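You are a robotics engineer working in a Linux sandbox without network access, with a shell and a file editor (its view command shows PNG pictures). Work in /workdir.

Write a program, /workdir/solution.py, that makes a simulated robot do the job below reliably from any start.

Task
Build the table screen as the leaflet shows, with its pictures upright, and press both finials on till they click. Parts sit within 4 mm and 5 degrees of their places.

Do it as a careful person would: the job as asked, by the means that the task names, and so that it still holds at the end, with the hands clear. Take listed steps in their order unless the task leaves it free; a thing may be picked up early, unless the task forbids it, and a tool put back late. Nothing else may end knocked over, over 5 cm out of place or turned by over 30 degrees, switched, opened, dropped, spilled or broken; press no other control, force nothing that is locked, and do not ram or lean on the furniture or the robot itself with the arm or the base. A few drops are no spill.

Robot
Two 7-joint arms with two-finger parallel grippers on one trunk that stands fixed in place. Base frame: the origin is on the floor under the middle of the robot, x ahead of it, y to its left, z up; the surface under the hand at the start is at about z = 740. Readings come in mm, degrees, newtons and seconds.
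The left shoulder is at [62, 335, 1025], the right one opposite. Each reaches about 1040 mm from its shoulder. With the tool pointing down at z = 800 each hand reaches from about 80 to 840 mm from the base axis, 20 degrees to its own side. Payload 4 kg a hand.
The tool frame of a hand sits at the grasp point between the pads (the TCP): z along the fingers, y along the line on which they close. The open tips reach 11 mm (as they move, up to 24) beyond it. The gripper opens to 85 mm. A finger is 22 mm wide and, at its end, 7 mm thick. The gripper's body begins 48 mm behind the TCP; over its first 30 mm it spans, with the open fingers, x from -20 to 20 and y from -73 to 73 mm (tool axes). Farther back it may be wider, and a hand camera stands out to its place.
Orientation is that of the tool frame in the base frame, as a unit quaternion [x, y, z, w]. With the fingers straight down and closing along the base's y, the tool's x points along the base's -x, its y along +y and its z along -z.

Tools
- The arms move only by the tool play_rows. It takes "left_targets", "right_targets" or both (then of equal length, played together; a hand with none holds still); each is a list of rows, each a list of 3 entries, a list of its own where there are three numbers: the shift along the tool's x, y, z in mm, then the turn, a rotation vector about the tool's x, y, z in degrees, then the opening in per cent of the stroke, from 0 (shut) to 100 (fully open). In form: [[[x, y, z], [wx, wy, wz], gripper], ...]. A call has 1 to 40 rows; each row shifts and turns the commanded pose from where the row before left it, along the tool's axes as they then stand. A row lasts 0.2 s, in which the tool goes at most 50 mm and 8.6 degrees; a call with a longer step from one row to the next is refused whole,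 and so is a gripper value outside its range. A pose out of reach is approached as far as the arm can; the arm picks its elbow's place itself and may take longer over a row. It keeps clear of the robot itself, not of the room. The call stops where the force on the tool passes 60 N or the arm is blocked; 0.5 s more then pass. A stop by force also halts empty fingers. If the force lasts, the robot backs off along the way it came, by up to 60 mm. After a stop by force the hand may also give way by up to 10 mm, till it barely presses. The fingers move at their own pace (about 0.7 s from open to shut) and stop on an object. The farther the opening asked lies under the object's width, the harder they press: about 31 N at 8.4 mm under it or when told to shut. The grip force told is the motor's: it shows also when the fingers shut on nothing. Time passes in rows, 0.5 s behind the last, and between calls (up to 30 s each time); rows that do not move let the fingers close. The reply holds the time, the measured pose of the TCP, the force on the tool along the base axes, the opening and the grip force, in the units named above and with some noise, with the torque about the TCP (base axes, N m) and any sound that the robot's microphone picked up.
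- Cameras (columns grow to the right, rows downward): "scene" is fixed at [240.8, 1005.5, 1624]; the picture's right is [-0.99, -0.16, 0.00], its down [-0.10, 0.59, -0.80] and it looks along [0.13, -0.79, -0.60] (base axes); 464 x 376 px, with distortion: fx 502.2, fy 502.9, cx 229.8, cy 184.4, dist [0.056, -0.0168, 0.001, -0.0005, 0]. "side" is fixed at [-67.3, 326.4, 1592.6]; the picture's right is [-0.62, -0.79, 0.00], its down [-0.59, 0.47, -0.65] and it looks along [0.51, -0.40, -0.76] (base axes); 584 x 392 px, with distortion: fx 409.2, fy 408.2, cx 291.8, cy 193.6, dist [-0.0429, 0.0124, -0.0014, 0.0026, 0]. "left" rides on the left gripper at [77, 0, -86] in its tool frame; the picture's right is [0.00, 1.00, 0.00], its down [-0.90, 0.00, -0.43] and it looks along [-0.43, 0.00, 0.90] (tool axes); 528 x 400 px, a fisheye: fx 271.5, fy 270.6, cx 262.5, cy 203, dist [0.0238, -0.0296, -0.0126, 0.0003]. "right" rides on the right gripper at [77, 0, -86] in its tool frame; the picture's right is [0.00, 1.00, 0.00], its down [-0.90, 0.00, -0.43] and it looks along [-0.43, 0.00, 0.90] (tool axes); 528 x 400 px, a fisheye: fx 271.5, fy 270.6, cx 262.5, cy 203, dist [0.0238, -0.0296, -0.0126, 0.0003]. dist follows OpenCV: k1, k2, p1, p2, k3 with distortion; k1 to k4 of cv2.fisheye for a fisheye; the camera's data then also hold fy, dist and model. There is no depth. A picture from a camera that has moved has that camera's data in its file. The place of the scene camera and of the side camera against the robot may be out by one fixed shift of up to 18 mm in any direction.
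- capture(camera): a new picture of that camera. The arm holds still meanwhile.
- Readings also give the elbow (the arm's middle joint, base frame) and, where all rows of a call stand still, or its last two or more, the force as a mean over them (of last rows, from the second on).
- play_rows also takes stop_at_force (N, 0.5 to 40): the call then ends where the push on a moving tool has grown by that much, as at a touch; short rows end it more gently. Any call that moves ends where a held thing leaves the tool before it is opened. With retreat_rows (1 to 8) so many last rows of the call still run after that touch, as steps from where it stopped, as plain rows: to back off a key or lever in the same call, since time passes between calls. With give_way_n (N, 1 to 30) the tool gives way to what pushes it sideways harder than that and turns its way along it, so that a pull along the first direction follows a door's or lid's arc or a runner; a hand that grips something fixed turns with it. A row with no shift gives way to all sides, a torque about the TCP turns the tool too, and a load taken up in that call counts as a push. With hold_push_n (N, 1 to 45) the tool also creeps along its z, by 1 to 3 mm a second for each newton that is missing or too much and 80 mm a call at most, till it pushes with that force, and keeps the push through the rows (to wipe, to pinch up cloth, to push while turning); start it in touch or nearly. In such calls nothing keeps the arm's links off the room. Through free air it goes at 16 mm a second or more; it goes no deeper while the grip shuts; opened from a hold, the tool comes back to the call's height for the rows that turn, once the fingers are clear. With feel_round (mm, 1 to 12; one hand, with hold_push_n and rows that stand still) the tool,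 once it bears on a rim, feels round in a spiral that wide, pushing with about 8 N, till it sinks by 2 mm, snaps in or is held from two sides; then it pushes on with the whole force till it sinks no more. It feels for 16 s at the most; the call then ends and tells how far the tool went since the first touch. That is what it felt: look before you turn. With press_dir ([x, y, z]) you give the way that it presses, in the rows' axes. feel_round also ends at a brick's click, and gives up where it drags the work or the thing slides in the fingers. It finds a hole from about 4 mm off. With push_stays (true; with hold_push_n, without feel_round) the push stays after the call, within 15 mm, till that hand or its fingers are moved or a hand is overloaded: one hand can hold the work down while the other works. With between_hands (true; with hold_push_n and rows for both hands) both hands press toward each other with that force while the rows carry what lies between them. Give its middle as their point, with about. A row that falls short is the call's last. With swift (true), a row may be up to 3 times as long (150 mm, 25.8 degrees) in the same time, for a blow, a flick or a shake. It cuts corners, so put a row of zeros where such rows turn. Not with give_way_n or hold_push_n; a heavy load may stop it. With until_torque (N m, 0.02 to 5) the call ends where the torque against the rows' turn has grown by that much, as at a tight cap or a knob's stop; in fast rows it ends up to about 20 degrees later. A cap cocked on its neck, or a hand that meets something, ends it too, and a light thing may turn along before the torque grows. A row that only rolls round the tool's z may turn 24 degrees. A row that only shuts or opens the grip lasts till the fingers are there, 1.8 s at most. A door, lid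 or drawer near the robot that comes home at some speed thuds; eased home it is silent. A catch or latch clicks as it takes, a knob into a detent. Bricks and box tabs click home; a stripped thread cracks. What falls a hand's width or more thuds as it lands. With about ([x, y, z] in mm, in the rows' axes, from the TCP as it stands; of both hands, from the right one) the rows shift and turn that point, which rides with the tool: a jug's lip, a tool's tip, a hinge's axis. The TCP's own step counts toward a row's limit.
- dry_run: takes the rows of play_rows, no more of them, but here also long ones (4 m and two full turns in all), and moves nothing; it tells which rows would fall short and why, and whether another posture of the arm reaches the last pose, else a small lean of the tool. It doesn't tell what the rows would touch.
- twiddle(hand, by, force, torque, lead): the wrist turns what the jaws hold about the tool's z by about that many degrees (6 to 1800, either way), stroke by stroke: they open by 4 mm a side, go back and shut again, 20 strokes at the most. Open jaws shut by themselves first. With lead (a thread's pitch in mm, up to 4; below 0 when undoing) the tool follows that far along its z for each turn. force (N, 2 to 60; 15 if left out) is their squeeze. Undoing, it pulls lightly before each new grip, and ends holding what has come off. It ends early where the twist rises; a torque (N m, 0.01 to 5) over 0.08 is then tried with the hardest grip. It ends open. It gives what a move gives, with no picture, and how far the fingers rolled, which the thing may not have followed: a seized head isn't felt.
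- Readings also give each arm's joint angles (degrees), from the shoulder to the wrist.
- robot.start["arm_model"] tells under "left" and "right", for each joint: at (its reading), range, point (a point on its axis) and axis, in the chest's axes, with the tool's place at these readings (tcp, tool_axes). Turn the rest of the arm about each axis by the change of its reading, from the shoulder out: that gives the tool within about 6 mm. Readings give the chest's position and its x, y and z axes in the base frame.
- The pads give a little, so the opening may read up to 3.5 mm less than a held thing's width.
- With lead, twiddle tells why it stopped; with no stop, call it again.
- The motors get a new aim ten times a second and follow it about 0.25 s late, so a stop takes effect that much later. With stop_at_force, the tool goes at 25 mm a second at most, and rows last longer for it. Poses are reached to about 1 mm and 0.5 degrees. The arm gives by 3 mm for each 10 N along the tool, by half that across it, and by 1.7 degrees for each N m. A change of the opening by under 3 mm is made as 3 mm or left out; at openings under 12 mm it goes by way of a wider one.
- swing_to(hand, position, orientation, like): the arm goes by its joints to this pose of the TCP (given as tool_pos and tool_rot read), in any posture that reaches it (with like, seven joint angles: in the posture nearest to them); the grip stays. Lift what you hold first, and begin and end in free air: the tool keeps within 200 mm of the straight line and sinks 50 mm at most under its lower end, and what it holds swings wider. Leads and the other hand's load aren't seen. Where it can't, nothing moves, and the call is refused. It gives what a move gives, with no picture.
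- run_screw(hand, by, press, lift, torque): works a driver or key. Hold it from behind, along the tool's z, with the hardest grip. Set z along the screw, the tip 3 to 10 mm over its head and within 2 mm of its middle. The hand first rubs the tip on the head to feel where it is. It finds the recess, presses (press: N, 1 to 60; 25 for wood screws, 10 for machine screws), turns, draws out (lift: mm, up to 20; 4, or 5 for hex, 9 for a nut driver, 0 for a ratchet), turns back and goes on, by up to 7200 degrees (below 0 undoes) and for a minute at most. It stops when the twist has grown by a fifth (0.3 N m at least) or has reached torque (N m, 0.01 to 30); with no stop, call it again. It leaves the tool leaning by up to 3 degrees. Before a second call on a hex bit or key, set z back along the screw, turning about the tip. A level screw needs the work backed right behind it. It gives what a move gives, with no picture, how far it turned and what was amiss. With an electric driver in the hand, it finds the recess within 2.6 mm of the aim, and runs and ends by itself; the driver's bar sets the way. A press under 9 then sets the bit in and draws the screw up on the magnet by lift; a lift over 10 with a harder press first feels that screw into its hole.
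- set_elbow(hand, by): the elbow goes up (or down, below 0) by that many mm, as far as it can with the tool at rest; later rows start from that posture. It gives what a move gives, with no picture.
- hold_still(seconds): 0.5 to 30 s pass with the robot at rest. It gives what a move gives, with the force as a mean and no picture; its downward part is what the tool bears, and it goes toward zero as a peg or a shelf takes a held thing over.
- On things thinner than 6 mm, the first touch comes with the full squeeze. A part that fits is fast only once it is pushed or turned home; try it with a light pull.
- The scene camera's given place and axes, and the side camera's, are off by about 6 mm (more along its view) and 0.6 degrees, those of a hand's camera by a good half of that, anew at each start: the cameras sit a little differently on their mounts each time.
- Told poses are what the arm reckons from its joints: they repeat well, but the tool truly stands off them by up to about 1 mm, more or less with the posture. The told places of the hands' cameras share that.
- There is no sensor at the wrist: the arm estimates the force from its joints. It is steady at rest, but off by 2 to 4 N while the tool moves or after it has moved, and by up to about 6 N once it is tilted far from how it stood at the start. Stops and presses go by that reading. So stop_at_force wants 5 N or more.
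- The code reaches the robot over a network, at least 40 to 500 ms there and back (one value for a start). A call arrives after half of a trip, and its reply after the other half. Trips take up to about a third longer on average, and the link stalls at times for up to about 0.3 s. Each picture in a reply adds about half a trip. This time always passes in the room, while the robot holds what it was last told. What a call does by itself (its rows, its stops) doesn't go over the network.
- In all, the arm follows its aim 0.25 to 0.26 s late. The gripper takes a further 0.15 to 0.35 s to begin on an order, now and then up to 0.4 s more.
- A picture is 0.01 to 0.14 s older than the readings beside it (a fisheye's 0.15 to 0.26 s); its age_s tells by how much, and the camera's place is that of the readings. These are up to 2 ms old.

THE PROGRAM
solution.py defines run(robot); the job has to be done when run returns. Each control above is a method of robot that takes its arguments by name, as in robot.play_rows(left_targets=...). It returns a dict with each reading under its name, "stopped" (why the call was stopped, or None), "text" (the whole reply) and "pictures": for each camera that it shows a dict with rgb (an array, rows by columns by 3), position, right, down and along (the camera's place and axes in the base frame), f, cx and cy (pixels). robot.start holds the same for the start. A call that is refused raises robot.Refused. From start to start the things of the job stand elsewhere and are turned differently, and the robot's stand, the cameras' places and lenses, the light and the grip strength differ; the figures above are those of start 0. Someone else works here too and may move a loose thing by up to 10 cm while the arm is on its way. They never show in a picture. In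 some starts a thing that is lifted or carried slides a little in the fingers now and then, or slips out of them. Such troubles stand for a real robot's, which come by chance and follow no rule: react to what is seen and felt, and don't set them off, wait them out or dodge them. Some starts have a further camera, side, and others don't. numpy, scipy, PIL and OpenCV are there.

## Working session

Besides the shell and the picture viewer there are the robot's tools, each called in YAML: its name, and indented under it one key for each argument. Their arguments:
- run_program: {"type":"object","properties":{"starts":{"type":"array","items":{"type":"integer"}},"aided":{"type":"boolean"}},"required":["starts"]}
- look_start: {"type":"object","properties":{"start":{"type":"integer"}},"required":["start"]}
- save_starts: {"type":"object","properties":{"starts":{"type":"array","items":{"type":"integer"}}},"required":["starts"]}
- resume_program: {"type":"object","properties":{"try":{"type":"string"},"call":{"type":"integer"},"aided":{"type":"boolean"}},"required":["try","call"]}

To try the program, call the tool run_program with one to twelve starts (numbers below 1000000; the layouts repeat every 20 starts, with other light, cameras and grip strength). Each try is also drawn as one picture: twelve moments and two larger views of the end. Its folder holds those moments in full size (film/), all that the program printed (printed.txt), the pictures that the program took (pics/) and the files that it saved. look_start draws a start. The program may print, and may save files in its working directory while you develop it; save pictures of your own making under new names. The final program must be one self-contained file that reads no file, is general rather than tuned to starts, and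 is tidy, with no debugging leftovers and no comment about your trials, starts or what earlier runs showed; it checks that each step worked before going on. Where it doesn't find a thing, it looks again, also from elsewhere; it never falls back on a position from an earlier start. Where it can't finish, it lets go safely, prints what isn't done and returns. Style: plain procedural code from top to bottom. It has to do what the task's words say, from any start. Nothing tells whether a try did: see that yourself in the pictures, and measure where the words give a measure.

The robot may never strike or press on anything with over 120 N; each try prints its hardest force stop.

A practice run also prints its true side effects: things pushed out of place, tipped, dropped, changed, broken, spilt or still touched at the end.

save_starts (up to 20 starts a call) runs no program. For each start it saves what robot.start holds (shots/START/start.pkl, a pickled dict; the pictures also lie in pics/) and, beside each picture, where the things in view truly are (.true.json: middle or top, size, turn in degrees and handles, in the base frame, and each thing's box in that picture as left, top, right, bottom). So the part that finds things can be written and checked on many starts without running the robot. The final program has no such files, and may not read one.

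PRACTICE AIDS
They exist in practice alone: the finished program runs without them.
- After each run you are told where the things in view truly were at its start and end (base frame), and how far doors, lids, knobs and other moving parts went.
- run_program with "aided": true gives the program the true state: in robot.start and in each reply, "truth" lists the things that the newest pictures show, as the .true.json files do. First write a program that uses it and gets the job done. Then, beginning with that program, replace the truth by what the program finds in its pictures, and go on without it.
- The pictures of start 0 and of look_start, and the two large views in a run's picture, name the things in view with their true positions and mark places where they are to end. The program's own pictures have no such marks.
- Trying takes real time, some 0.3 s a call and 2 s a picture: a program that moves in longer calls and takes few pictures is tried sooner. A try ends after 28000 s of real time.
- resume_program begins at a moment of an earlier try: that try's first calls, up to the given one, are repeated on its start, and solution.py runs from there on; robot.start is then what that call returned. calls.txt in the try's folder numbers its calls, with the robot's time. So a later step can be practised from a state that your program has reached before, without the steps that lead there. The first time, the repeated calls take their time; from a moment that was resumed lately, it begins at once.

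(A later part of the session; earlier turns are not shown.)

```bash
cd /workdir; cat src/c_motion.py
```

```text
# ---------------------------------------------------------------- the arms

DOWN = turn(y=180)
arms = {}
scene = []
sounds = []


class Trouble(Exception):
    """A step did not work out; it may be tried again."""


def tool_at(x, y, z, yaw=0.0, lean=0.0):
    """A tool that points down, turned by yaw, then leant towards its camera's side."""
    return shift(x, y, z) @ turn(z=yaw) @ turn(y=lean) @ DOWN


def wrist_at(tool):
    return tool[:3, 3] - 310 * tool[:3, 2]


def set_up_arms(start):
    chest = shift(*start["chest position"])
    chest[:3, :3] = np.array(start["chest axes"]).T
    for hand in HANDS:
        model = start["arm_model"][hand]
        tool = shift(*model["tcp"])
        tool[:3, :3] = np.array(model["tool_axes"]).T
        arms[hand] = {"zero": np.array(model["at"]), "range": np.array(model["range"]), "tool": chest @ tool,
                      "points": carry(chest, np.array(model["point"])),
                      "axes": unit(np.array(model["axis"]) @ chest[:3, :3].T),
                      "opening": 85.0, "held": None, "grip": None,
                      "lens": np.eye(4), "bias": np.zeros(3), "offset": None}
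    take_readings(start)
    for hand, arm in arms.items():
        arm["aim"] = arm["pose"]
        view = make_view(start["pictures"][hand], hand, arm["pose"], arm["width"])
        arm["fingers"] = inverse(view["told"]) @ arm["pose"]


def take_readings(reply):
    for hand, arm in arms.items():
        arm["pose"] = shift(*reply[hand + "_tool_pos"])
        arm["pose"][:3, :3] = Rotation.from_quat(reply[hand + "_tool_rot"]).as_matrix()
        arm["joints"] = np.array(reply[hand + "_joint angles"])
        arm["width"] = float(np.clip(reply[hand + "_gripper_width"], 0, 86))
        arm["force"] = np.array(reply[hand + "_ft_force"])
    return reply


def where(hand):
    """The pose of the hand as its camera sees the world."""
    return shift(*-arms[hand]["bias"]) @ arms[hand]["pose"]


def aimed(hand):
    return shift(*-arms[hand]["bias"]) @ arms[hand]["aim"]


def forward(hand, joints):
    """The tool's pose at these joint angles, and a point on and the direction of each joint's axis."""
    arm = arms[hand]
    rotation, offset, points, axes = np.eye(3), np.zeros(3), [], []
    for point, axis, angle in zip(arm["points"], arm["axes"], np.radians(joints - arm["zero"])):
        points.append(rotation @ point + offset)
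        axes.append(rotation @ axis)
        rotation = rotation @ cv2.Rodrigues(axis * angle)[0]
        offset = points[-1] - rotation @ point
    tool = shift(*offset)
    tool[:3, :3] = rotation
    return tool @ arm["tool"], np.array(points), np.array(axes)


def solve(hand, pose, joints):
    """Joint angles for a pose near the given ones, with the third joint as it is; None if there are none."""
    joints, free = np.array(joints, float), [0, 1, 3, 4, 5, 6]
    for _ in range(25):
        tool, points, axes = forward(hand, joints)
        spin = Rotation.from_matrix(pose[:3, :3] @ tool[:3, :3].T).as_rotvec()
        error = np.r_[wrist_at(pose) - wrist_at(tool), 100 * spin]
        if np.linalg.norm(error) < 0.5:
            return (joints + 180) % 360 - 180
        slopes = np.c_[np.cross(axes, wrist_at(tool) - points), 100 * axes][free].T
        change = np.degrees(np.linalg.solve(slopes.T @ slopes + 20 * np.eye(6), slopes.T @ error))
        joints[free] += change * min(1.0, 40 / abs(change).max())
    return None


def limbs(hand, joints):
    _, points, axes = forward(hand, joints)
    return [thing("upper arm", frame(points[1], points[3] - points[1], axes[3])),
            thing("forearm", frame(points[3], points[5] - points[3], axes[3]))]


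def comfortable(hand, joints, others, margin=7.0):
    """Clear of the joints' stops, of singular postures and of others, with the elbow high."""
    if joints is None:
        return False
    limits = arms[hand]["range"]
    if (joints < limits[:, 0] + margin).any() or (joints > limits[:, 1] - margin).any() or min(
            joints[3] - 10, abs(joints[5])) < margin:
        return False
    upper, fore = limbs(hand, joints)
    rise = upper["pose"][:3, 2]
    return rise[2] > 0.15 and rise[0] > -0.15 and min(clearance(upper, others), clearance(fore, others)) > 8 + margin


def postures(hand, poses, others):
    """Comfortable joint angles for the first of some poses from which the rest can be reached as well."""
    arm = arms[hand]
    wrist = wrist_at(poses[0]) - arm["points"][1]
    if not 245 < np.linalg.norm(wrist) < 725 or any(
            np.linalg.norm((wrist_at(pose) - arms[OTHER[hand]]["points"][1])[:2]) < 270 for pose in poses):
        return
    for swivel in (0, -25, 25, -50, 50, -75, 75):
        seed = np.array([heading(wrist) * arm["axes"][0, 2], 30, swivel, 90, 0, 60, 0])
        joints = solve(hand, poses[0], seed)
        if joints is None:
            continue
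        flipped = (joints + [0, 0, 0, 0, 180, -2 * joints[5], 180] + 180) % 360 - 180
        for choice in sorted((joints, flipped), key=lambda angles: abs(angles[4])):
            if abs(choice[4]) < 135 and comfortable(hand, choice, others) and all(
                    comfortable(hand, later, others) and abs(later - choice).max() < 70
                    for later in (solve(hand, pose, choice) for pose in poses[1:])):
                yield choice


def strain(hand, poses, others):
    """How awkward it is for the arm to go through these poses; infinite if it cannot."""
    joints = next(postures(hand, poses, others), None)
    crossing = max(0, -SIDE[hand] * wrist_at(poses[0])[1] - 100)
    return np.inf if joints is None else abs(joints[2]) / 25 + max(0, abs(joints[4]) - 80) / 8 + crossing / 60


def reachable(hand, poses, others):
    return strain(hand, poses, others) < np.inf


def hand_at(pose, width):
    return {"kind": "hand", "shape": hand_shape(round(width)), "pose": pose}


def things_about(*without):
    return [item for item in scene if not among(item, without)]


def arm_parts(hand):
    return limbs(hand, arms[hand]["joints"]) + [hand_at(where(hand), arms[hand]["width"])]


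def obstacles(hand):
    """What this hand may run into: the things about, and the other arm with its load."""
    return things_about(arms[hand]["held"]) + arm_parts(OTHER[hand])


def clearance(item, others):
    """The least distance between an item and others; the other hand and the leaflet count as nearer."""
    least, middle = 45.0, middle_of(item)
    for other in others:
        if np.linalg.norm(middle_of(other) - middle) < other["shape"]["radius"] + item["shape"]["radius"] + least:
            caution = 10 if other["kind"] in ("hand", "leaflet") else 0
            least = distance_between(other, item, least + caution) - caution
    return least


def clearance_along(hand, poses, others):
    """The least distance of the hand, with its load, from others at any of these poses."""
    arm, least = arms[hand], 60.0
    for pose in poses:
        least = min(least, clearance(hand_at(pose, arm["width"]), others))
        if arm["held"]:
            least = min(least, clearance(dict(arm["held"], pose=pose @ arm["grip"]), others))
        if least < -5:
            break
    return least


def line(first, second, count):
    """Poses from after the first one up to the second."""
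    step = step_between(first, second)
    return [first @ nudge(step * (i + 1) / count) for i in range(count)]


def after_move(hand, reply):
    arm = arms[hand]
    take_readings(reply)
    sounds.extend(line for line in reply["text"].splitlines() if line.startswith("heard"))
    distance, angle = gap(arm["aim"], arm["pose"])
    if reply["stopped"] or distance > 4 or angle > 2:
        arm["aim"] = arm["pose"]
    item = arm["held"]
    if item:
        item["pose"] = where(hand) @ arm["grip"]
        if arm["width"] < 1.5:
            arm["held"], scene[:] = None, things_about(item)
            raise Trouble(f"the {item['kind']} slipped out of the {hand} hand")
    return reply


def clicked():
    return any("snap" in sound or "click" in sound for sound in sounds[-1:])


def move(robot, hand, goal, pace=30.0, **options):
    """Goes straight to a pose, by at most pace mm a row. Gives the last reply.

    The robot keeps one decimal of each row, so every row makes up for what the ones before have lost."""
    arm, start = arms[hand], arms[hand]["aim"]
    goal = shift(*arm["bias"]) @ goal
    distance, angle = gap(start, goal)
    poses = line(start, goal, int(max(distance / pace, angle / 6)) + 1)
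    for first in range(0, len(poses), 40):
        rows = []
        for pose in poses[first:first + 40]:
            step = step_between(arm["aim"], pose).round(1)
            arm["aim"] = arm["aim"] @ nudge(step)
            rows.append([step[:3].tolist(), step[3:].tolist(), min(100.0, arm["opening"] / 0.85)])
        reply = after_move(hand, robot.play_rows(**{hand + "_targets": rows}, **options))
        if reply["stopped"]:
            if "row's line" in reply["stopped"]:
                arm["aim"] = min(line(start, goal, 200), key=lambda pose: gap(pose, arm["pose"])[0])
            break
    return reply


def go(robot, hand, goal, pace=30.0, **options):
    """A straight move that has to arrive."""
    if max(gap(aimed(hand), goal)) < 0.05:
        return
    reply = move(robot, hand, goal, pace, **options)
    if not reply["stopped"] and 3 < gap(where(hand), goal)[0] < 30:
        reply = move(robot, hand, goal, 3, **options)
    if gap(where(hand), goal)[0] > 5:
        raise Trouble(f"the {hand} hand did not arrive: {reply['stopped'] or 'out of reach'}")


def set_opening(robot, hand, opening):
    arms[hand]["opening"] = opening
    row = [[0, 0, 0], [0, 0, 0], min(100.0, opening / 0.85)]
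    return after_move(hand, robot.play_rows(**{hand + "_targets": [row]}))


def joint_path(first, second):
    return np.linspace(first, second, int(abs(second - first).max() / 5) + 3)


def strays(hand, first, second):
    """Whether the tool would leave the straight line too far on a swing between these joint angles."""
    points = np.array([forward(hand, joints)[0][:3, 3] for joints in joint_path(first, second)])
    straight = np.linspace(points[0], points[-1], 20)
    aside = np.linalg.norm(points[:, None] - straight, axis=2).min(1).max()
    return aside > 150 or points[:, 2].min() < straight[:, 2].min() - 30


def swing(robot, hand, first, second, goal):
    """Goes by the joints; in halves if the tool would stray or the robot refuses so wide a swing."""
    arm, target = arms[hand], shift(*arms[hand]["bias"]) @ goal
    try:
        reply = not strays(hand, first, second) and robot.swing_to(
            hand=hand, position=target[:3, 3].tolist(), like=second.tolist(),
            orientation=Rotation.from_matrix(target[:3, :3]).as_quat().tolist())
    except robot.Refused:
        if abs(second - first).max() < 40:
            raise
        reply = None
    if not reply:
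        halfway = (first + second) / 2
        swing(robot, hand, first, halfway, forward(hand, halfway)[0])
        swing(robot, hand, halfway, second, goal)
        return
    arm["aim"] = target
    after_move(hand, reply)
    if gap(arm["pose"], target)[0] > 8:
        raise Trouble(f"the {hand} arm's swing ended early: {reply['stopped']}")


def swing_is_clear(hand, first, second, others):
    steps = joint_path(first, second)[1:-1]
    steps = steps[np.argsort(np.arange(len(steps)) % 5, kind="stable")]
    sags = (0, -15) if arms[hand]["held"] else (0,)
    return all(clearance_along(hand, [shift(z=sag) @ forward(hand, joints)[0] for sag in sags], others) > 18
               and all(clearance(limb, others) > 8 for limb in limbs(hand, joints)) for joints in steps)


def slide(hand, joints, first, second, others, margin):
    """The joint angles after a straight move between two poses, or None if the way is not free."""
    poses, limits = line(first, second, int(gap(first, second)[0] / 25) + 1), arms[hand]["range"]
    for pose in poses:
        before, joints = joints, solve(hand, pose, joints)
        if joints is None or abs(joints - before).max() > 40 or (joints < limits[:, 0] + 2).any() or (
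                joints > limits[:, 1] - 2).any():
            return None
    return joints if clearance_along(hand, poses, others) >= margin else None


def climb(hand, pose, joints, heights, others, margin):
    """The pose and the joint angles at each height; they stay as they are where the way up ends."""
    free = True
    for height in heights:
        higher = shift(z=height - pose[2, 3]) @ pose
        if free and height > pose[2, 3]:
            angles = slide(hand, joints, pose, higher, others, margin)
            free = angles is not None
            pose, joints = (higher, angles) if free else (pose, joints)
        yield pose, joints


def ways_to(hand, goal, then):
    """Clear ways to a pose, one for each final posture that suits the poses to follow: back along the
    fingers if need be, up no higher than needed, a swing, down."""
    arm, others = arms[hand], obstacles(hand)
    margins = [min(15, clearance_along(hand, [pose], others) - 2) for pose in (aimed(hand), goal)]
    if margins[1] < 0 or clearance_along(hand, [goal, *(() if arms[OTHER[hand]]["held"] else then)], arm_parts(OTHER[hand])) < 15:
        return
    ends = sorted(postures(hand, [goal, *then], others),
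                  key=lambda joints: abs(joints - arm["joints"]).sum() + 1.5 * abs(joints[2]) + abs(joints[4]))[:4]
    for back, end in product((0, 60, 120), ends):
        start = aimed(hand) @ shift(z=-back)
        joints = slide(hand, arm["joints"], aimed(hand), start, others, margins[0]) if back else arm["joints"]
        heights = np.arange(min(start[2, 3], goal[2, 3]), 1250, 35) if joints is not None else []
        for (top, first), (above, second) in zip(climb(hand, start, joints, heights, others, margins[0]),
                                                 climb(hand, goal, end, heights, others, margins[1])):
            if comfortable(hand, second, others, 3) and swing_is_clear(hand, first, second, others):
                yield start, top, first, second, above
                break


def is_close_by(hand, goal, then):
    """Whether a short straight move leads to a pose, in a posture that suits the poses to follow."""
    distance, angle = gap(aimed(hand), goal)
    others = obstacles(hand)
    joints = slide(hand, arms[hand]["joints"], aimed(hand), goal, others, 12) if distance < 80 and angle < 30 else None
    return joints is not None and all(comfortable(hand, solve(hand, pose, joints), others) for pose in (goal, *then))


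def travel(robot, hand, goal, then=()):
    """Goes to a pose if there is a clear way. Tells whether it went."""
    if is_close_by(hand, goal, then):
        go(robot, hand, goal, 15)
        return True
    for refusals in range(3):
        way = next(islice(ways_to(hand, goal, then), refusals, None), None)
        if way is None:
            break
        start, top, first, second, above = way
        go(robot, hand, start)
        go(robot, hand, top)
        try:
            swing(robot, hand, first, second, above)
        except robot.Refused:
            continue
        go(robot, hand, goal)
        return True
    return False


def park(robot, hand, wanted=()):
    """Takes the hand up to its own side, away from the poses that the other one wants."""
    for x, y, z in ((430, 480, 1100), (400, 350, 1100), (300, 380, 1050), (330, 620, 1100), (520, 330, 1180), (500, 200, 1180)):
        for yaw in (100, 180, 0):
            pose = tool_at(x, SIDE[hand] * y, z, SIDE[hand] * yaw)
            if clearance_along(hand, [pose], [hand_at(one, 85) for one in wanted]) > 40 and (
                    max(gap(aimed(hand), pose)) < 3 or travel(robot, hand, pose)):
                return
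    raise Trouble(f"the {hand} hand has no clear way out")


def reach(robot, hand, goal, then=()):
    """Travels to a pose; if need be the other hand makes way, and this one goes by way of its own side."""
    if travel(robot, hand, goal, then):
        return
    park(robot, OTHER[hand], [goal, *then])
    if travel(robot, hand, goal, then):
        return
    park(robot, hand)
    if not travel(robot, hand, goal, then):
        raise Trouble(f"the {hand} hand has no clear way")


def look(robot, *hands):
    """A view from each of these hands, once the arms are at rest."""
    reply = robot.hold_still(seconds=0.5)
    for hand in HANDS:
        after_move(hand, reply)
    views = []
    for hand in hands:
        arm = arms[hand]
        view = make_view(robot.capture(camera=hand)["pictures"][hand], hand, arm["pose"], arm["width"])
        view["reading"] = arm["pose"]
        views.append(corrected(view))
        arm["bias"] = arm["pose"][:3, 3] - view["gripper"]["pose"][:3, 3]
    return views


def corrected(view):
    view["pose"] = view["told"] @ arms[view["hand"]]["lens"]
    view["gripper"]["pose"] = view["pose"] @ arms[view["hand"]]["fingers"]
    return view
```

```bash
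cd /workdir; cat src/d_finding.py
```

```text
# ---------------------------------------------------------------- finding things

MAIN_STUFF = {"post board": FELT, "panel board": FELT, "leaflet": PAPER, "finial": BRASS,
              "narrow panel": ENAMEL, "plum panel": ENAMEL}
WHOLE_TABLE = (190, 900), (-720, 720)
BACK_OF_TABLE = (480, 1100), (-600, 600)
ON_TABLE = np.array([8, 8, 0, 0, 0, 5.0])
MATCH = 0.38
SURE_MATCH = 0.52


def grid(xs, ys, height):
    x, y = np.meshgrid(xs, ys)
    return np.dstack([x, y, np.full(x.shape, float(height))])


def learn_table_looks(view):
    pixels = project(view, grid(np.arange(350, 650, 8), np.arange(-450, 550, 8), TABLE))
    looks = sample(view["looks"], pixels)[in_picture(view, pixels) & (pixels[..., 1] < 235)]
    low, high = np.percentile(looks[:, 2], [55, 90])
    arms[view["hand"]]["table looks"] = np.median(looks[(looks[:, 2] > low) & (looks[:, 2] < high)], axis=0)


def likeness(view, stuff):
    """For each pixel, from 0 to 1, how much it looks like this stuff."""
    _, red, yellow = (view["looks"] - arms[view["hand"]]["table looks"]).transpose(2, 0, 1)
    bright = view["looks"][..., 0] - np.percentile(view["looks"][:235, :, 0], 60)
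    grey = np.minimum(-0.8 * yellow - 0.2, 2.5 - 1.5 * abs(red))
    level = {WOOD: red - 0.9, BRASS: (yellow - 0.7 * red - 1.7) / 1.5, FELT: np.minimum(grey, -1.2 * bright - 0.3),
             PAPER: np.minimum(grey, bright + 2), ENAMEL: np.maximum(-red - 0.9, -yellow - 3.5)}[stuff]
    return np.clip(level, 0, 1).astype(np.float32)


def find_wall(view):
    """The wall begins where the table's colour ends on the right."""
    ys = np.arange(-900, -380, 4)
    pixels = project(view, grid(np.arange(400, 600, 10), ys, TABLE))
    seen = in_picture(view, pixels).all(1)
    ys, yellow = ys[seen], np.median(sample(view["looks"], pixels)[seen, :, 2], axis=1)
    rise = yellow[6:] - yellow[:-6]
    return thing("wall", shift(0, ys[rise.argmax() + 3 if rise.max() > 0.6 else 0], TABLE))


def unhidden(view, items):
    """The pixels in which neither the gripper nor one of the items shows."""
    rows, columns = view["rgb"].shape[:2]
    pixels = grid(np.arange(1.5, columns, 4), np.arange(1.5, rows, 4), 0)[..., :2]
    owner = cast(view["pose"][:3, 3], to_rays(view, pixels.reshape(-1, 2)), items + [view["gripper"]])[2]
    free = cv2.erode((owner < 0).reshape(pixels.shape[:2]).astype(np.float32), np.ones((2, 2)))
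    return cv2.resize(free, (columns, rows))


def top_view(kind, rest, cell):
    """Points over and around a resting thing, with weights: above zero where its main stuff should show."""
    form = SHAPES[kind]
    pose = shift(*-carry(rest, form["middle"])[:2], -carry(rest, form["corners"])[:, 2].min()) @ rest
    span = np.arange(-form["radius"] - 4 * cell, form["radius"] + 4 * cell, cell / 2)
    points, eye = grid(span, span, 0), 1e5 * UP
    distance, stuff, _ = (a.reshape(points.shape[:2]) for a in cast(eye, unit(points.reshape(-1, 3) - eye), [thing(kind, pose)]))
    inside = np.isin(stuff, [ENAMEL, BRASS] if kind.endswith("panel") else [MAIN_STUFF.get(kind, WOOD), DARK])
    away, nearest = distance_transform_edt(~inside, return_indices=True)
    points[..., 2] = (eye[2] - distance)[tuple(nearest)]
    inside &= points[..., 2] < 110
    around = (away > 1) & (away < 6) & (points[..., 2] < 110)
    return pose, points[inside | around], (inside / inside.sum() - 0.7 * around / around.sum())[inside | around]


def search(kind, views, area, count):
    """The poses in which a resting thing of this kind would best explain colours that nothing known explains."""
    cell = np.clip(SHAPES[kind]["radius"] / 28, 2, 10)
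    xs, ys = (np.arange(*limits, cell) for limits in (BACK_OF_TABLE if kind == "leaflet" else area))
    known = [item for item in scene if item["kind"] not in ("table", *(RACKS if kind not in RACKS else ()))]
    images = [(view, likeness(view, MAIN_STUFF.get(kind, WOOD)), unhidden(view, known)) for view in views]

    @lru_cache(maxsize=None)
    def evidence(level):
        points, total, weight = grid(xs, ys, TABLE + BOARD / 2 + level * 2.5 * cell), 0.0, 0.1
        for view, like, free in images:
            pixels = project(view, points)
            trust = sample(free, pixels) * in_picture(view, pixels) * (
                400 / np.linalg.norm(points - view["pose"][:3, 3], axis=-1)) ** 2
            total, weight = total + trust * sample(like, pixels), weight + trust
        return (total / weight).astype(np.float32)

    peaks = []
    for rest in RESTS.get(kind, [turn()]):
        pose, points, weights = top_view(kind, rest, cell)
        levels, half = np.round(points[:, 2] / (2.5 * cell)), int(np.linalg.norm(points[:, :2], axis=1).max() / cell) + 1
        for yaw in range(0, 360, 20 if kind == "finial" else 5):
            columns, rows = (np.round(carry(turn(z=yaw), points)[:, :2] / cell).astype(int) + half).T
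            score = 0.0
            for level in np.unique(levels):
                kernel = np.zeros((2 * half + 1,) * 2, np.float32)
                np.add.at(kernel, (rows, columns), weights * (levels == level))
                score = score + cv2.filter2D(evidence(level), -1, kernel, borderType=cv2.BORDER_CONSTANT)
            row, column = np.unravel_index(score.argmax(), score.shape)
            peaks.append((score.max(), shift(xs[column], ys[row], TABLE) @ turn(z=yaw) @ pose))
    peaks.sort(key=lambda peak: -peak[0])
    chosen = []
    for score, pose in peaks:
        item = thing(kind, pose)
        if score > max(0.15, 0.6 * peaks[0][0]) and len(chosen) < count and all(
                np.any(np.array(gap(likest(item, other), other)) > (30, 25)) for other in chosen):
            chosen.append(pose)
    return [laid_down(kind, pose) for pose in chosen]


def laid_down(kind, pose):
    """A pose on the table, or on a board if the thing's middle is over one."""
    middle = np.r_[carry(pose, SHAPES[kind]["middle"])[:2], TABLE + 1]
    on_board = kind in RESTS and any(distance_to(item, middle) < 0 for item in scene if item["kind"] in RACKS)
    return shift(z=BOARD * on_board) @ pose


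def looseness(item, may_tilt=True):
    """A pivot in the item's middle and how far the item may be from its supposed pose."""
    if not may_tilt:
        return shift(*middle_of(item)), ON_TABLE
    pivot = item["pose"] @ shift(*item["shape"]["middle"])
    return pivot, np.array([3, 3, 3, 8, 8, 0] if item["kind"] == "finial" else [4, 4, 4, 3, 6, 6.0])


def nearest_views(views, point, count=5):
    seeing = [view for view in views if in_picture(view, project(view, point))]
    return sorted(seeing, key=lambda view: np.linalg.norm(view["pose"][:3, 3] - point))[:count]


def best_match(kind, views, guesses, riders=()):
    """Fits a thing, with the parts that ride on it, from each guess. Gives the best, or None if it is poor.

    A part is taken to have tilted or risen from its guess only if that fits clearly better."""
    best, best_share = None, MATCH if kind in RESTS or kind == "base" else 0.25
    for pose, may_tilt in product(guesses, (False, True) if kind in RESTS and len(views) > 1 else (False,)):
        item = thing(kind, pose)
        items = [item] + [thing(part, pose @ seat) for part, seat in riders]
        near = nearest_views(views, middle_of(item))
        if near:
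            shares = fit(near, items, scene, [(items, *looseness(item, may_tilt))])
            item["share"] = (shares[0] + np.mean(shares[1:] or shares)) / 2 - 0.07 * may_tilt
            if kind == "finial" and abs(item["pose"][2, 2]) < 0.95:
                item["pose"] = frame(item["pose"][:3, 3], item["pose"][:3, 2], np.cross(UP, item["pose"][:3, 2]))
            if kind == "middle rail" and abs(item["pose"][2, 2]) < 0.7:
                item["share"] -= 0.08
            if item["share"] > best_share and not any(
                    distance_to(other, middle_of(item)) < 0 for other in scene if other["kind"] in ("base", *RESTS)):
                best, best_share = item, item["share"]
    return best


def best_of(views, item, guesses, freedom):
    """Fits a part from each guess and leaves it at the best; poses near the first guess are favoured.
    Gives the share met."""
    results, middle = [], shift(*item["shape"]["middle"])
    for pose in guesses:
        item["pose"] = pose
        share = fit(views, [item], scene + [view["gripper"] for view in views], [([item], *freedom)], ((8, 5, 3), (3, 2)))[0]
        distance, angle = gap(guesses[0] @ middle, item["pose"] @ middle)
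        results.append((share - min(0.1, 0.004 * distance) - min(0.18, 0.01 * angle), share, item["pose"]))
    _, share, item["pose"] = max(results, key=lambda result: result[0])
    return share


def fingertips(views):
    return [{"shape": fingertip_shape(view["width"]), "pose": view["gripper"]["pose"], "view": view} for view in views]


def find_fingertips(views):
    """A first idea of how a camera sits on its hand: the shift at which the dark fingertips stand out best."""
    view, arm = views[0], arms[views[0]["hand"]]
    edges = outline(view, fingertips(views)[0], [])
    brightness = np.max([one["looks"][..., 0] for one in views], axis=0)
    shifts = np.array(list(product(range(-14, 15), range(-14, 15), range(-20, 21, 2))), float)
    first, second = (sample(brightness, to_pixels(view, carry(arm["fingers"], edges["points"] + side * edges["sideways"])
                                                  - shifts[:, None])) for side in (-0.7, 0.7))
    arm["lens"] = shift(*shifts[np.clip((second - first) * edges["change"][:, 0], -3, 3).sum(1).argmax()])
    arm["fingers"] = inverse(arm["lens"]) @ arm["fingers"]
    for view in views:
        corrected(view)


def calibrate(views):
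    """Finds how each camera truly sits on its hand, from the fingertips and from things seen from several sides."""
    marks, tips = [item for item in scene if item["kind"] in ("base", *RACKS)], fingertips(views)
    freedoms = [([item], None, ON_TABLE + [0, 0, 1, 0, 0, 0]) for item in marks]
    freedoms += [([view], None, [0.4, 0.4, 0.4, 0.04, 0.04, 0.04]) for view in views]
    for hand in HANDS:
        freedoms += [([view for view in views if view["hand"] == hand], None, [4, 4, 4, 0.5, 0.5, 0.5])]
        freedoms += [([tip for tip in tips if tip["view"]["hand"] == hand], None, [0.2, 0.2, 0.2, 0, 0, 0])]
    freedoms += [([tip], None, [0.2, 0.2, 0.2, 0, 0, 0]) for tip in tips]
    fit(views, marks + tips, scene, freedoms, ((14, 9, 6, 4), (4, 3, 2), (2, 2)))
    for hand, arm in arms.items():
        own = [tip for tip in tips if tip["view"]["hand"] == hand]
        arm["lens"] = nudge(np.mean([step_between(tip["view"]["told"], tip["view"]["pose"]) for tip in own], axis=0))
        arm["fingers"] = nudge(np.mean([step_between(tip["view"]["pose"], tip["pose"]) for tip in own], axis=0))
    for view in views:
        corrected(view)
    for item in marks:
        item["pose"][2, 3] = TABLE


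def of_kind(kind):
    return [item for item in scene if item["kind"] == kind]


def the_base():
    return of_kind("base")[0]


def holder():
    return next((hand for hand in HANDS if arms[hand]["held"]), None)


def seated():
    return [item for item in scene if "seat" in item]


def set_base(pose):
    """Stands the base level on the table, with its parts in their seats."""
    the_base()["pose"] = shift(*pose[:2, 3], TABLE) @ turn(z=heading(pose[:3, 0]))
    for part in seated():
        part["pose"] = the_base()["pose"] @ part["seat"]


def find_base(views, area):
    """Finds the base anew, with the parts that are on it. Tells whether it could."""
    old, parts = the_base(), seated()
    before = scene[:]
    scene[:] = things_about(old, *parts)
    guesses = [likest(thing("base", pose), old["pose"]) for pose in search("base", views, area, 2)]
    found = best_match("base", views, [old["pose"]] + guesses + [pose @ turn(z=180) for pose in guesses if parts],
                       [(part["kind"], part["seat"]) for part in parts])
    scene[:] = before
    if found:
        set_base(found["pose"])
    return found is not None


def sits_in(views, item, seat):
    """Whether the pictures show this part home in its seat; if so it counts as seated from now on."""
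    place = the_base()["pose"] @ seat
    share = best_of(views, item, [shift(z=up) @ place for up in range(0, 50, 7)], (place, [0.2, 0.2, 3, 0.05, 1.5, 0.1]))
    step, least = step_between(place, item["pose"]), SURE_MATCH if item["kind"] in ("middle rail", "plum panel") else MATCH
    if share < least or not -6 < step[2] < 3 or np.linalg.norm(step[:2]) > 3 or np.linalg.norm(step[3:5]) > 4:
        return False
    item["seat"], item["pose"] = seat, place
    return True


def find_loose(kind, views, guesses, count):
    """Adds up to so many loose parts of a kind to the scene: first where they are supposed to be, then anywhere."""
    for pose in guesses:
        item = best_match(kind, views, [pose]) if count else None
        if item and item["share"] > SURE_MATCH:
            scene.append(item)
            count -= 1
    for _ in range(count):
        item = best_match(kind, views, guesses + search(kind, views, WHOLE_TABLE, 5))
        if item:
            scene.append(item)


def survey(robot, lean=0):
    """Looks the table over with the free hands and finds all things anew; with a part in hand, the base alone."""
    wall, views = of_kind("wall")[0], []
    for hand in HANDS:
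        if where(hand)[2, 3] < 1030 or arms[hand]["held"]:
            park(robot, hand)
    unseen = thing("unseen things", shift(z=TABLE))
    scene.append(unseen)
    try:
        for hand, side in SIDE.items():
            if arms[hand]["held"]:
                continue
            set_opening(robot, hand, 85.0)
            for x, y, yaw in ((470, 130, 0), (470, 430, 0), (520, 110, 180), (520, 420, 180)):
                y = max(side * y, wall["pose"][1, 3] + 170)
                poses = [tool_at(x + lean, y, 1060, yaw + side * (lean + extra)) for extra in (0, 25, 50)]
                reach(robot, hand, next((pose for pose in poses if reachable(hand, [pose], scene)), poses[0]))
                views += look(robot, hand)
    finally:
        scene[:] = things_about(unseen)
    if holder() is None:
        recognise(views)
    elif not find_base(views, WHOLE_TABLE):
        raise Trouble("the base is not to be seen")


def recognise(views):
    old = scene[:]
    first_time = not of_kind("base")
    scene[:] = [item for item in old if item["kind"] in ("table", "wall", "mast", "base") or "seat" in item]
    if first_time:
        for hand in HANDS:
            find_fingertips([view for view in views if view["hand"] == hand])
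        scene.extend(thing("base", pose) for pose in search("base", views, WHOLE_TABLE, 1))
        calibrate(views)
    if not of_kind("base") or not find_base(views, WHOLE_TABLE):
        scene[:] = old
        raise Trouble("the base is not to be seen")
    slots = []
    for kind in ("leaflet", *RACKS):
        riders = [rider for rider in RACKS.get(kind, ()) if any(
            item["kind"] == rider[0] and "seat" not in item for item in old) or first_time]
        guesses = [item["pose"] for item in old if item["kind"] == kind] + search(kind, views, WHOLE_TABLE, 5)
        item = best_match(kind, views, guesses, riders)
        if item:
            scene.append(item)
            slots += [(part, item["pose"] @ slot) for part, slot in RACKS.get(kind, ())]
    if first_time:
        calibrate(views)
    else:
        kind, seat = SEATS[len(seated())]
        item = thing(kind, the_base()["pose"] @ seat)
        if (kind != "finial" or clicked()) and sits_in(nearest_views(views, middle_of(item)), item, seat):
            scene.append(item)
    slots += [(item["kind"], item["pose"]) for item in old if item["kind"] in RESTS and "seat" not in item]
    if not first_time:
        slots += [(kind, the_base()["pose"] @ seat) for kind, seat in SEATS[len(seated()):][:1]]
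    for kind in ("post", "plum panel", "narrow panel", "brace", "top rail", "middle rail", "finial"):
        count = sum(part == kind for part, _ in SEATS) - len(of_kind(kind))
        find_loose(kind, views, [pose for part, pose in slots if part == kind], count)
```

```bash
cd /workdir; cat src/e_grasping.py
```

```text
# ---------------------------------------------------------------- taking hold

X, Y, Z = np.eye(3)
LEANS = (0, 8, -8, 16, -16, 30, -30)
WIDE_LEANS = (0, 15, -15, 30, -30)
# Places to hold each part: a point in it, the line on which the fingers close, the ways they may come from,
# the width there, how far the fingertips pass the point, and how the hand may lean about the closing line.
HOLDS = {
    "brace": [((-6, 0, 36), Y, [-Z], 10, (12,), LEANS + (60, -60, 90)), ((-3, 0, 32), X, [Y, -Y], 30, (3,), (0,))],
    "post": [((0, 0, 146), line, [-Z], 20, (14,), LEANS) for line in (X, Y)]
    + [((0, 0, z), line, [way, -way], 20, (7, 4), WIDE_LEANS) for z in (100, 60) for line, way in ((X, Y), (Y, X))],
    "narrow panel": [((0, 0, 30), Y, [-Z], 6, (6, 1), LEANS)] + [((x, 0, 20), Z, [Y, -Y], 40, (1.5,), (0,)) for x in (45, -45)],
    "middle rail": [((x, 0, 7), Y, [-Z], 16.5, (4.5, 2.5), LEANS) for x in (0, 15, -15, 35, -35, 55, -55)]
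    + [((x, 0, 7), Z, [Y, -Y], 14, (6,), (0,)) for x in (48, -48)],
    "plum panel": [((x, 0, 90), Y, [-Z], 6, (14,), LEANS) for x in (0, 45, -45)],
    "top rail": [((x, 0, 6), Y, [-Z], 22, (3.5, 1.5), LEANS) for x in (0, 25, -25, 55, -55)]
    + [((x, 0, 6), Z, [Y, -Y], 12, (7, 3), WIDE_LEANS[:3]) for x in (64, -64, 85, -85)],
    "finial": [((0, 0, z), Y, [X], 18, (7, 5), WIDE_LEANS) for z in (18, 15.5)] + [((0, 0, 12), Y, [-Z], 18, (9,), (0,))],
}
STAND_OFF = 65.0
failed_holds = []
failed_seatings = {hand: [] for hand in HANDS}


def count_near(pose, poses):
    return sum(np.all(np.array(gap(pose, one)) < (3, 10)) for one in poses)


@lru_cache(maxsize=None)
def grasps(kind):
    """All the ways to hold a part, the best first: the tool's pose in the part, and the width held."""
    found = []
    for rank, (point, closing, ways, width, bites, leans) in enumerate(HOLDS[kind]):
        for way, lean, bite, side in product(ways, leans, bites, SIDES):
            along = carry(turn(*closing * lean), way)
            pose = frame(point + along * (bite - tip_reach(width)), along, side * closing)
            if clearance(hand_at(pose, width + 12), [thing(kind, np.eye(4))]) > 2:
                cost = 3 * rank + (leans.index(lean) + 1) // 2 + bites.index(bite) + 0.5 * (pose[2, 0] < -0.5)
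                found.append({"cost": cost, "pose": pose, "width": width, "point": np.array(point, float), "rough": False})
    return sorted(found, key=lambda grasp: grasp["cost"])


def pinches(item):
    """Rough holds from above, the best first. They only serve to lift a part out of a tight spot."""
    found, others, half = [], things_about(item), item["shape"]["half"]
    points, lengthwise = carry(item["pose"], item["shape"]["points"]), heading(item["pose"][:3, half.argmax()])
    for yaw, aside, lean in product(range(0, 180, 15), (0, 0.25, -0.25, 0.5, -0.5), (0, 10, -10)):
        tool = tool_at(*middle_of(item), lengthwise + yaw, lean) @ shift(aside * half.max())
        between = carry(inverse(tool), points)
        between = between[abs(between[:, 0]) < 11]
        if not len(between):
            continue
        first, second = (between[side * between[:, 1] > (side * between[:, 1]).max() - 0.7].mean(0) for side in SIDES)
        width, skew = np.ptp(between[:, 1]), np.linalg.norm(unit(second - first)[::2])
        if width > 70 or skew > 0.4 or max(abs(first[0]), abs(second[0])) > 9.5:
            continue
        for bite in (7, 5, 3):
            pose = tool @ shift(0, (first[1] + second[1]) / 2, max(first[2], second[2]) + bite - tip_reach(width))
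            room = clearance(hand_at(pose, width + 8), others)
            if room > 0.8 and clearance(hand_at(pose, width + 8), [item]) > 2:
                cost = 10 * skew + 8 * abs(aside) + abs(lean) / 10 - bite - 2 * min(room, 4)
                found += [{"cost": cost, "pose": inverse(item["pose"]) @ pose @ same, "width": width,
                           "point": item["shape"]["middle"], "rough": True} for same in HALF_TURNS]
    return sorted(found, key=lambda grasp: grasp["cost"])


def present_grasp(hand):
    return {"pose": inverse(arms[hand]["grip"]), "width": arms[hand]["width"], "rough": False}


def grasp_pose(item, grasp):
    """The tool's pose for a grasp of a part as it lies, with the fingers closing on a level line."""
    pose = item["pose"] @ grasp["pose"]
    point, closing = carry(item["pose"], grasp["point"]), pose[:3, 1]
    if abs(closing[2]) > 0.4:
        return pose
    levelling = turn(*np.degrees(np.cross(closing, unit(closing * [1, 1, 0]))))
    return shift(*point) @ levelling @ shift(*-point) @ pose


def way_in(pose):
    return [pose @ shift(z=-back) for back in (0, 12, 25, 45, STAND_OFF)]


def room_to_take(hand, item, grasp):
    """The opening with which the hand can get at a part in this way and how awkward that is, or None."""
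    pose, others = grasp_pose(item, grasp), things_about(item)
    if pose[2, 2] > -0.5 or clearance(hand_at(pose, grasp["width"]), others) < 0.8:
        return None
    failures = sum(count_near(pose @ same, failed_holds) for same in HALF_TURNS)
    for spare in (16, 10, 6):
        if all(clearance(hand_at(one, grasp["width"] + spare), others) > 1.2 for one in way_in(pose)):
            effort = strain(hand, [way_in(pose)[-1], pose, shift(z=STAND_OFF) @ pose], others)
            return (grasp["width"] + spare, effort + (16 - spare) / 4 + 6 * failures) if effort < np.inf else None
    return None


def hands_for(item):
    return HANDS if middle_of(item)[1] > 0 else HANDS[::-1]


def around(item, margin):
    return [(value - margin, value + margin) for value in middle_of(item)[:2]]


def turned_about_middle(item, rotation):
    """The change of pose that turns a part about its own middle."""
    middle = item["shape"]["middle"]
    return shift(*middle) @ rotation @ shift(*-middle)


def variants(item, pose):
    """A finial may also lie the other way round, or lean on an edge."""
    if item["kind"] != "finial" or pose[2, 2] > 0.9:
        return [pose]
    level = frame(pose[:3, 3], pose[:3, 2], UP)
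    return [pose] + [level @ turned_about_middle(item, turn(x=angle)) for angle in (180, 32, -32, 148, -148)]


def find_again(item, views, guesses, least):
    """Fits a loose part anew. Tells how far it is from where it was supposed to be; infinite if it is not found."""
    supposed = item["pose"]
    scene[:] = things_about(item)
    found = best_match(item["kind"], views, guesses())
    scene.append(item)
    if not found or found["share"] < least:
        return np.inf, np.inf
    item["pose"] = found["pose"] if item["kind"] == "finial" else likest(found, supposed)
    return gap(*(pose @ shift(*item["shape"]["middle"]) for pose in (supposed, item["pose"])))


def look_closely(robot, hand, item):
    return find_again(item, look(robot, hand), lambda: [item["pose"]], MATCH)


def viewpoints(item):
    """Hands with three poses each from which they see a loose part close below them."""
    middle, others = middle_of(item), things_about(item)
    for height, hand, yaw in product((75, 120, 190, 280), hands_for(item), (0, 45, -45, 90, -90, 135, -135, 180)):
        above = tool_at(*middle + height * UP, yaw)
        poses = [above, above @ shift(-77, 65), above @ shift(-77, -65)]
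        eyes = [(pose @ inverse(arms[hand]["fingers"]))[:3, 3] for pose in poses]
        if (clearance_along(hand, poses + line(*poses[1:], 3), others) > 20 and strain(hand, poses, others) < 4 and all(
                cast(eye, unit(middle - eye)[None], others)[0][0] > np.linalg.norm(middle - eye) - 10 for eye in eyes)):
            yield hand, poses


def look_around(robot, item):
    """Finds a loose part anew from three sides, with no trust in how it was thought to lie."""
    def guesses():
        poses = search(item["kind"], views, around(item, 130), 5)
        return [item["pose"]] + [one for pose in poses[:1] for one in variants(item, pose)] + poses[1:]

    hand, poses = next(viewpoints(item), (None, None))
    if hand is None:
        return
    reach(robot, hand, poses[0], poses[1:])
    views = []
    for pose in poses:
        go(robot, hand, pose)
        views += look(robot, hand)
    if find_again(item, views, guesses, MATCH)[0] == np.inf:
        raise Trouble(f"the {item['kind']} is no longer where it was")


def let_go(robot, hand, opening=None, rise=0):
    """Opens a little, rises if asked to, and draws back along the fingers."""
    arm = arms[hand]
    arm["held"] = None
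    set_opening(robot, hand, opening or min(85.0, arm["width"] + 12))
    go(robot, hand, shift(z=rise) @ aimed(hand), 4)
    move(robot, hand, aimed(hand) @ shift(z=-STAND_OFF), 8, stop_at_force=10)


def close_on(robot, hand, item, grasp, pose):
    """Goes in, shuts the fingers and checks the width that they hold."""
    arm, opening = arms[hand], arms[hand]["opening"]
    try:
        go(robot, hand, pose @ shift(z=-20), 8, stop_at_force=10)
        go(robot, hand, pose, 3, stop_at_force=8)
        set_opening(robot, hand, 0)
        if not (4 if grasp["rough"] else grasp["width"] - 3.5) < arm["width"] < grasp["width"] + 2.5:
            raise Trouble(f"the {hand} hand holds {arm['width']:.0f} mm, which is not the {item['kind']}")
    except Trouble:
        failed_holds.append(pose)
        let_go(robot, hand, opening)
        raise
    arm["held"], arm["grip"], arm["first grip"] = item, inverse(grasp["pose"]), inverse(grasp["pose"])


def in_rack(item):
    return any(kind == item["kind"] and gap(item["pose"], board["pose"] @ slot)[0] < 10 and item["pose"][2, 2] > 0.99
               for board in scene for kind, slot in RACKS.get(board["kind"], ()))


def pick_up(robot, item, choose):
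    """Takes a part with the hand and the grasp that choose() gives, chosen anew if it lies otherwise than thought."""
    kind = item["kind"]
    unsure = not in_rack(item)
    for _ in range(5):
        if unsure:
            look_around(robot, item)
        hand, grasp, opening = choose()
        pose = grasp_pose(item, grasp)
        set_opening(robot, hand, opening)
        reach(robot, hand, way_in(pose)[-1], [pose, shift(z=STAND_OFF) @ pose])
        racked = in_rack(item)
        distance, angle = look_closely(robot, hand, item)
        unsure = distance > 8 or angle > 15
        if unsure and racked:
            raise Trouble(f"the {kind} is no longer where it was")
        room = not unsure and room_to_take(hand, item, grasp)
        if room:
            pose = grasp_pose(item, grasp)
            if room[0] < opening:
                set_opening(robot, hand, room[0])
            go(robot, hand, pose @ shift(z=10 - STAND_OFF), 10)
            close_on(robot, hand, item, grasp, pose)
            if move(robot, hand, shift(z=55) @ pose, 5, stop_at_force=20)["stopped"]:
                move(robot, hand, pose, 2, stop_at_force=6)
                let_go(robot, hand, opening)
                raise Trouble(f"the {kind} did not come up with the hand")
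            return hand, grasp
    raise Trouble(f"the {kind} could not be made out")


def places_to_lay(hand):
    """Poses, the nearest first, in which the hand, pointing down, rests its part on a level spot with room around."""
    arm, others = arms[hand], things_about(arms[hand]["held"])
    spots = grid(np.arange(400, 660, 40), np.arange(-480, 500, 40), TABLE).reshape(-1, 3)
    for spot in spots[np.argsort(np.linalg.norm(spots - where(hand)[:3, 3], axis=1))]:
        for yaw in (0, 90, 180, -90):
            tool = tool_at(*spot, heading(-where(hand)[:3, 0]) + yaw)
            corners = carry(tool @ arm["grip"], arm["held"]["shape"]["points"][::4])
            ground = (corners[:, None] + grid((-30, 0, 30), (-30, 0, 30), 0).reshape(-1, 3)).reshape(-1, 3)
            ground[:, 2], eye = TABLE, spot + 1e5 * UP
            heights = eye[2] - cast(eye, unit(ground - eye), others)[0]
            pose = shift(z=heights.max() + 0.3 - corners[:, 2].min()) @ tool
            if np.ptp(heights) < 1 and heights.max() < TABLE + BOARD + 1 and clearance(
                    hand_at(pose, arm["width"] + 12), others) > 0.5 and reachable(hand, way_in(pose)[::-4], others):
                yield pose


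def lay_down(robot, hand, suits):
    """Lays the held part down, if possible at a place that suits."""
    item, grip = arms[hand]["held"], arms[hand]["grip"]
    held_at = item["pose"]
    places = list(islice(places_to_lay(hand), 40))
    if not places:
        raise Trouble(f"there is no room to lay the {item['kind']} down")
    for pose in places + places[:1]:
        item["pose"] = pose @ grip
        if suits():
            break
    item["pose"] = held_at
    reach(robot, hand, shift(z=45) @ pose, [pose])
    move(robot, hand, pose, 3, stop_at_force=8)
    let_go(robot, hand)
```

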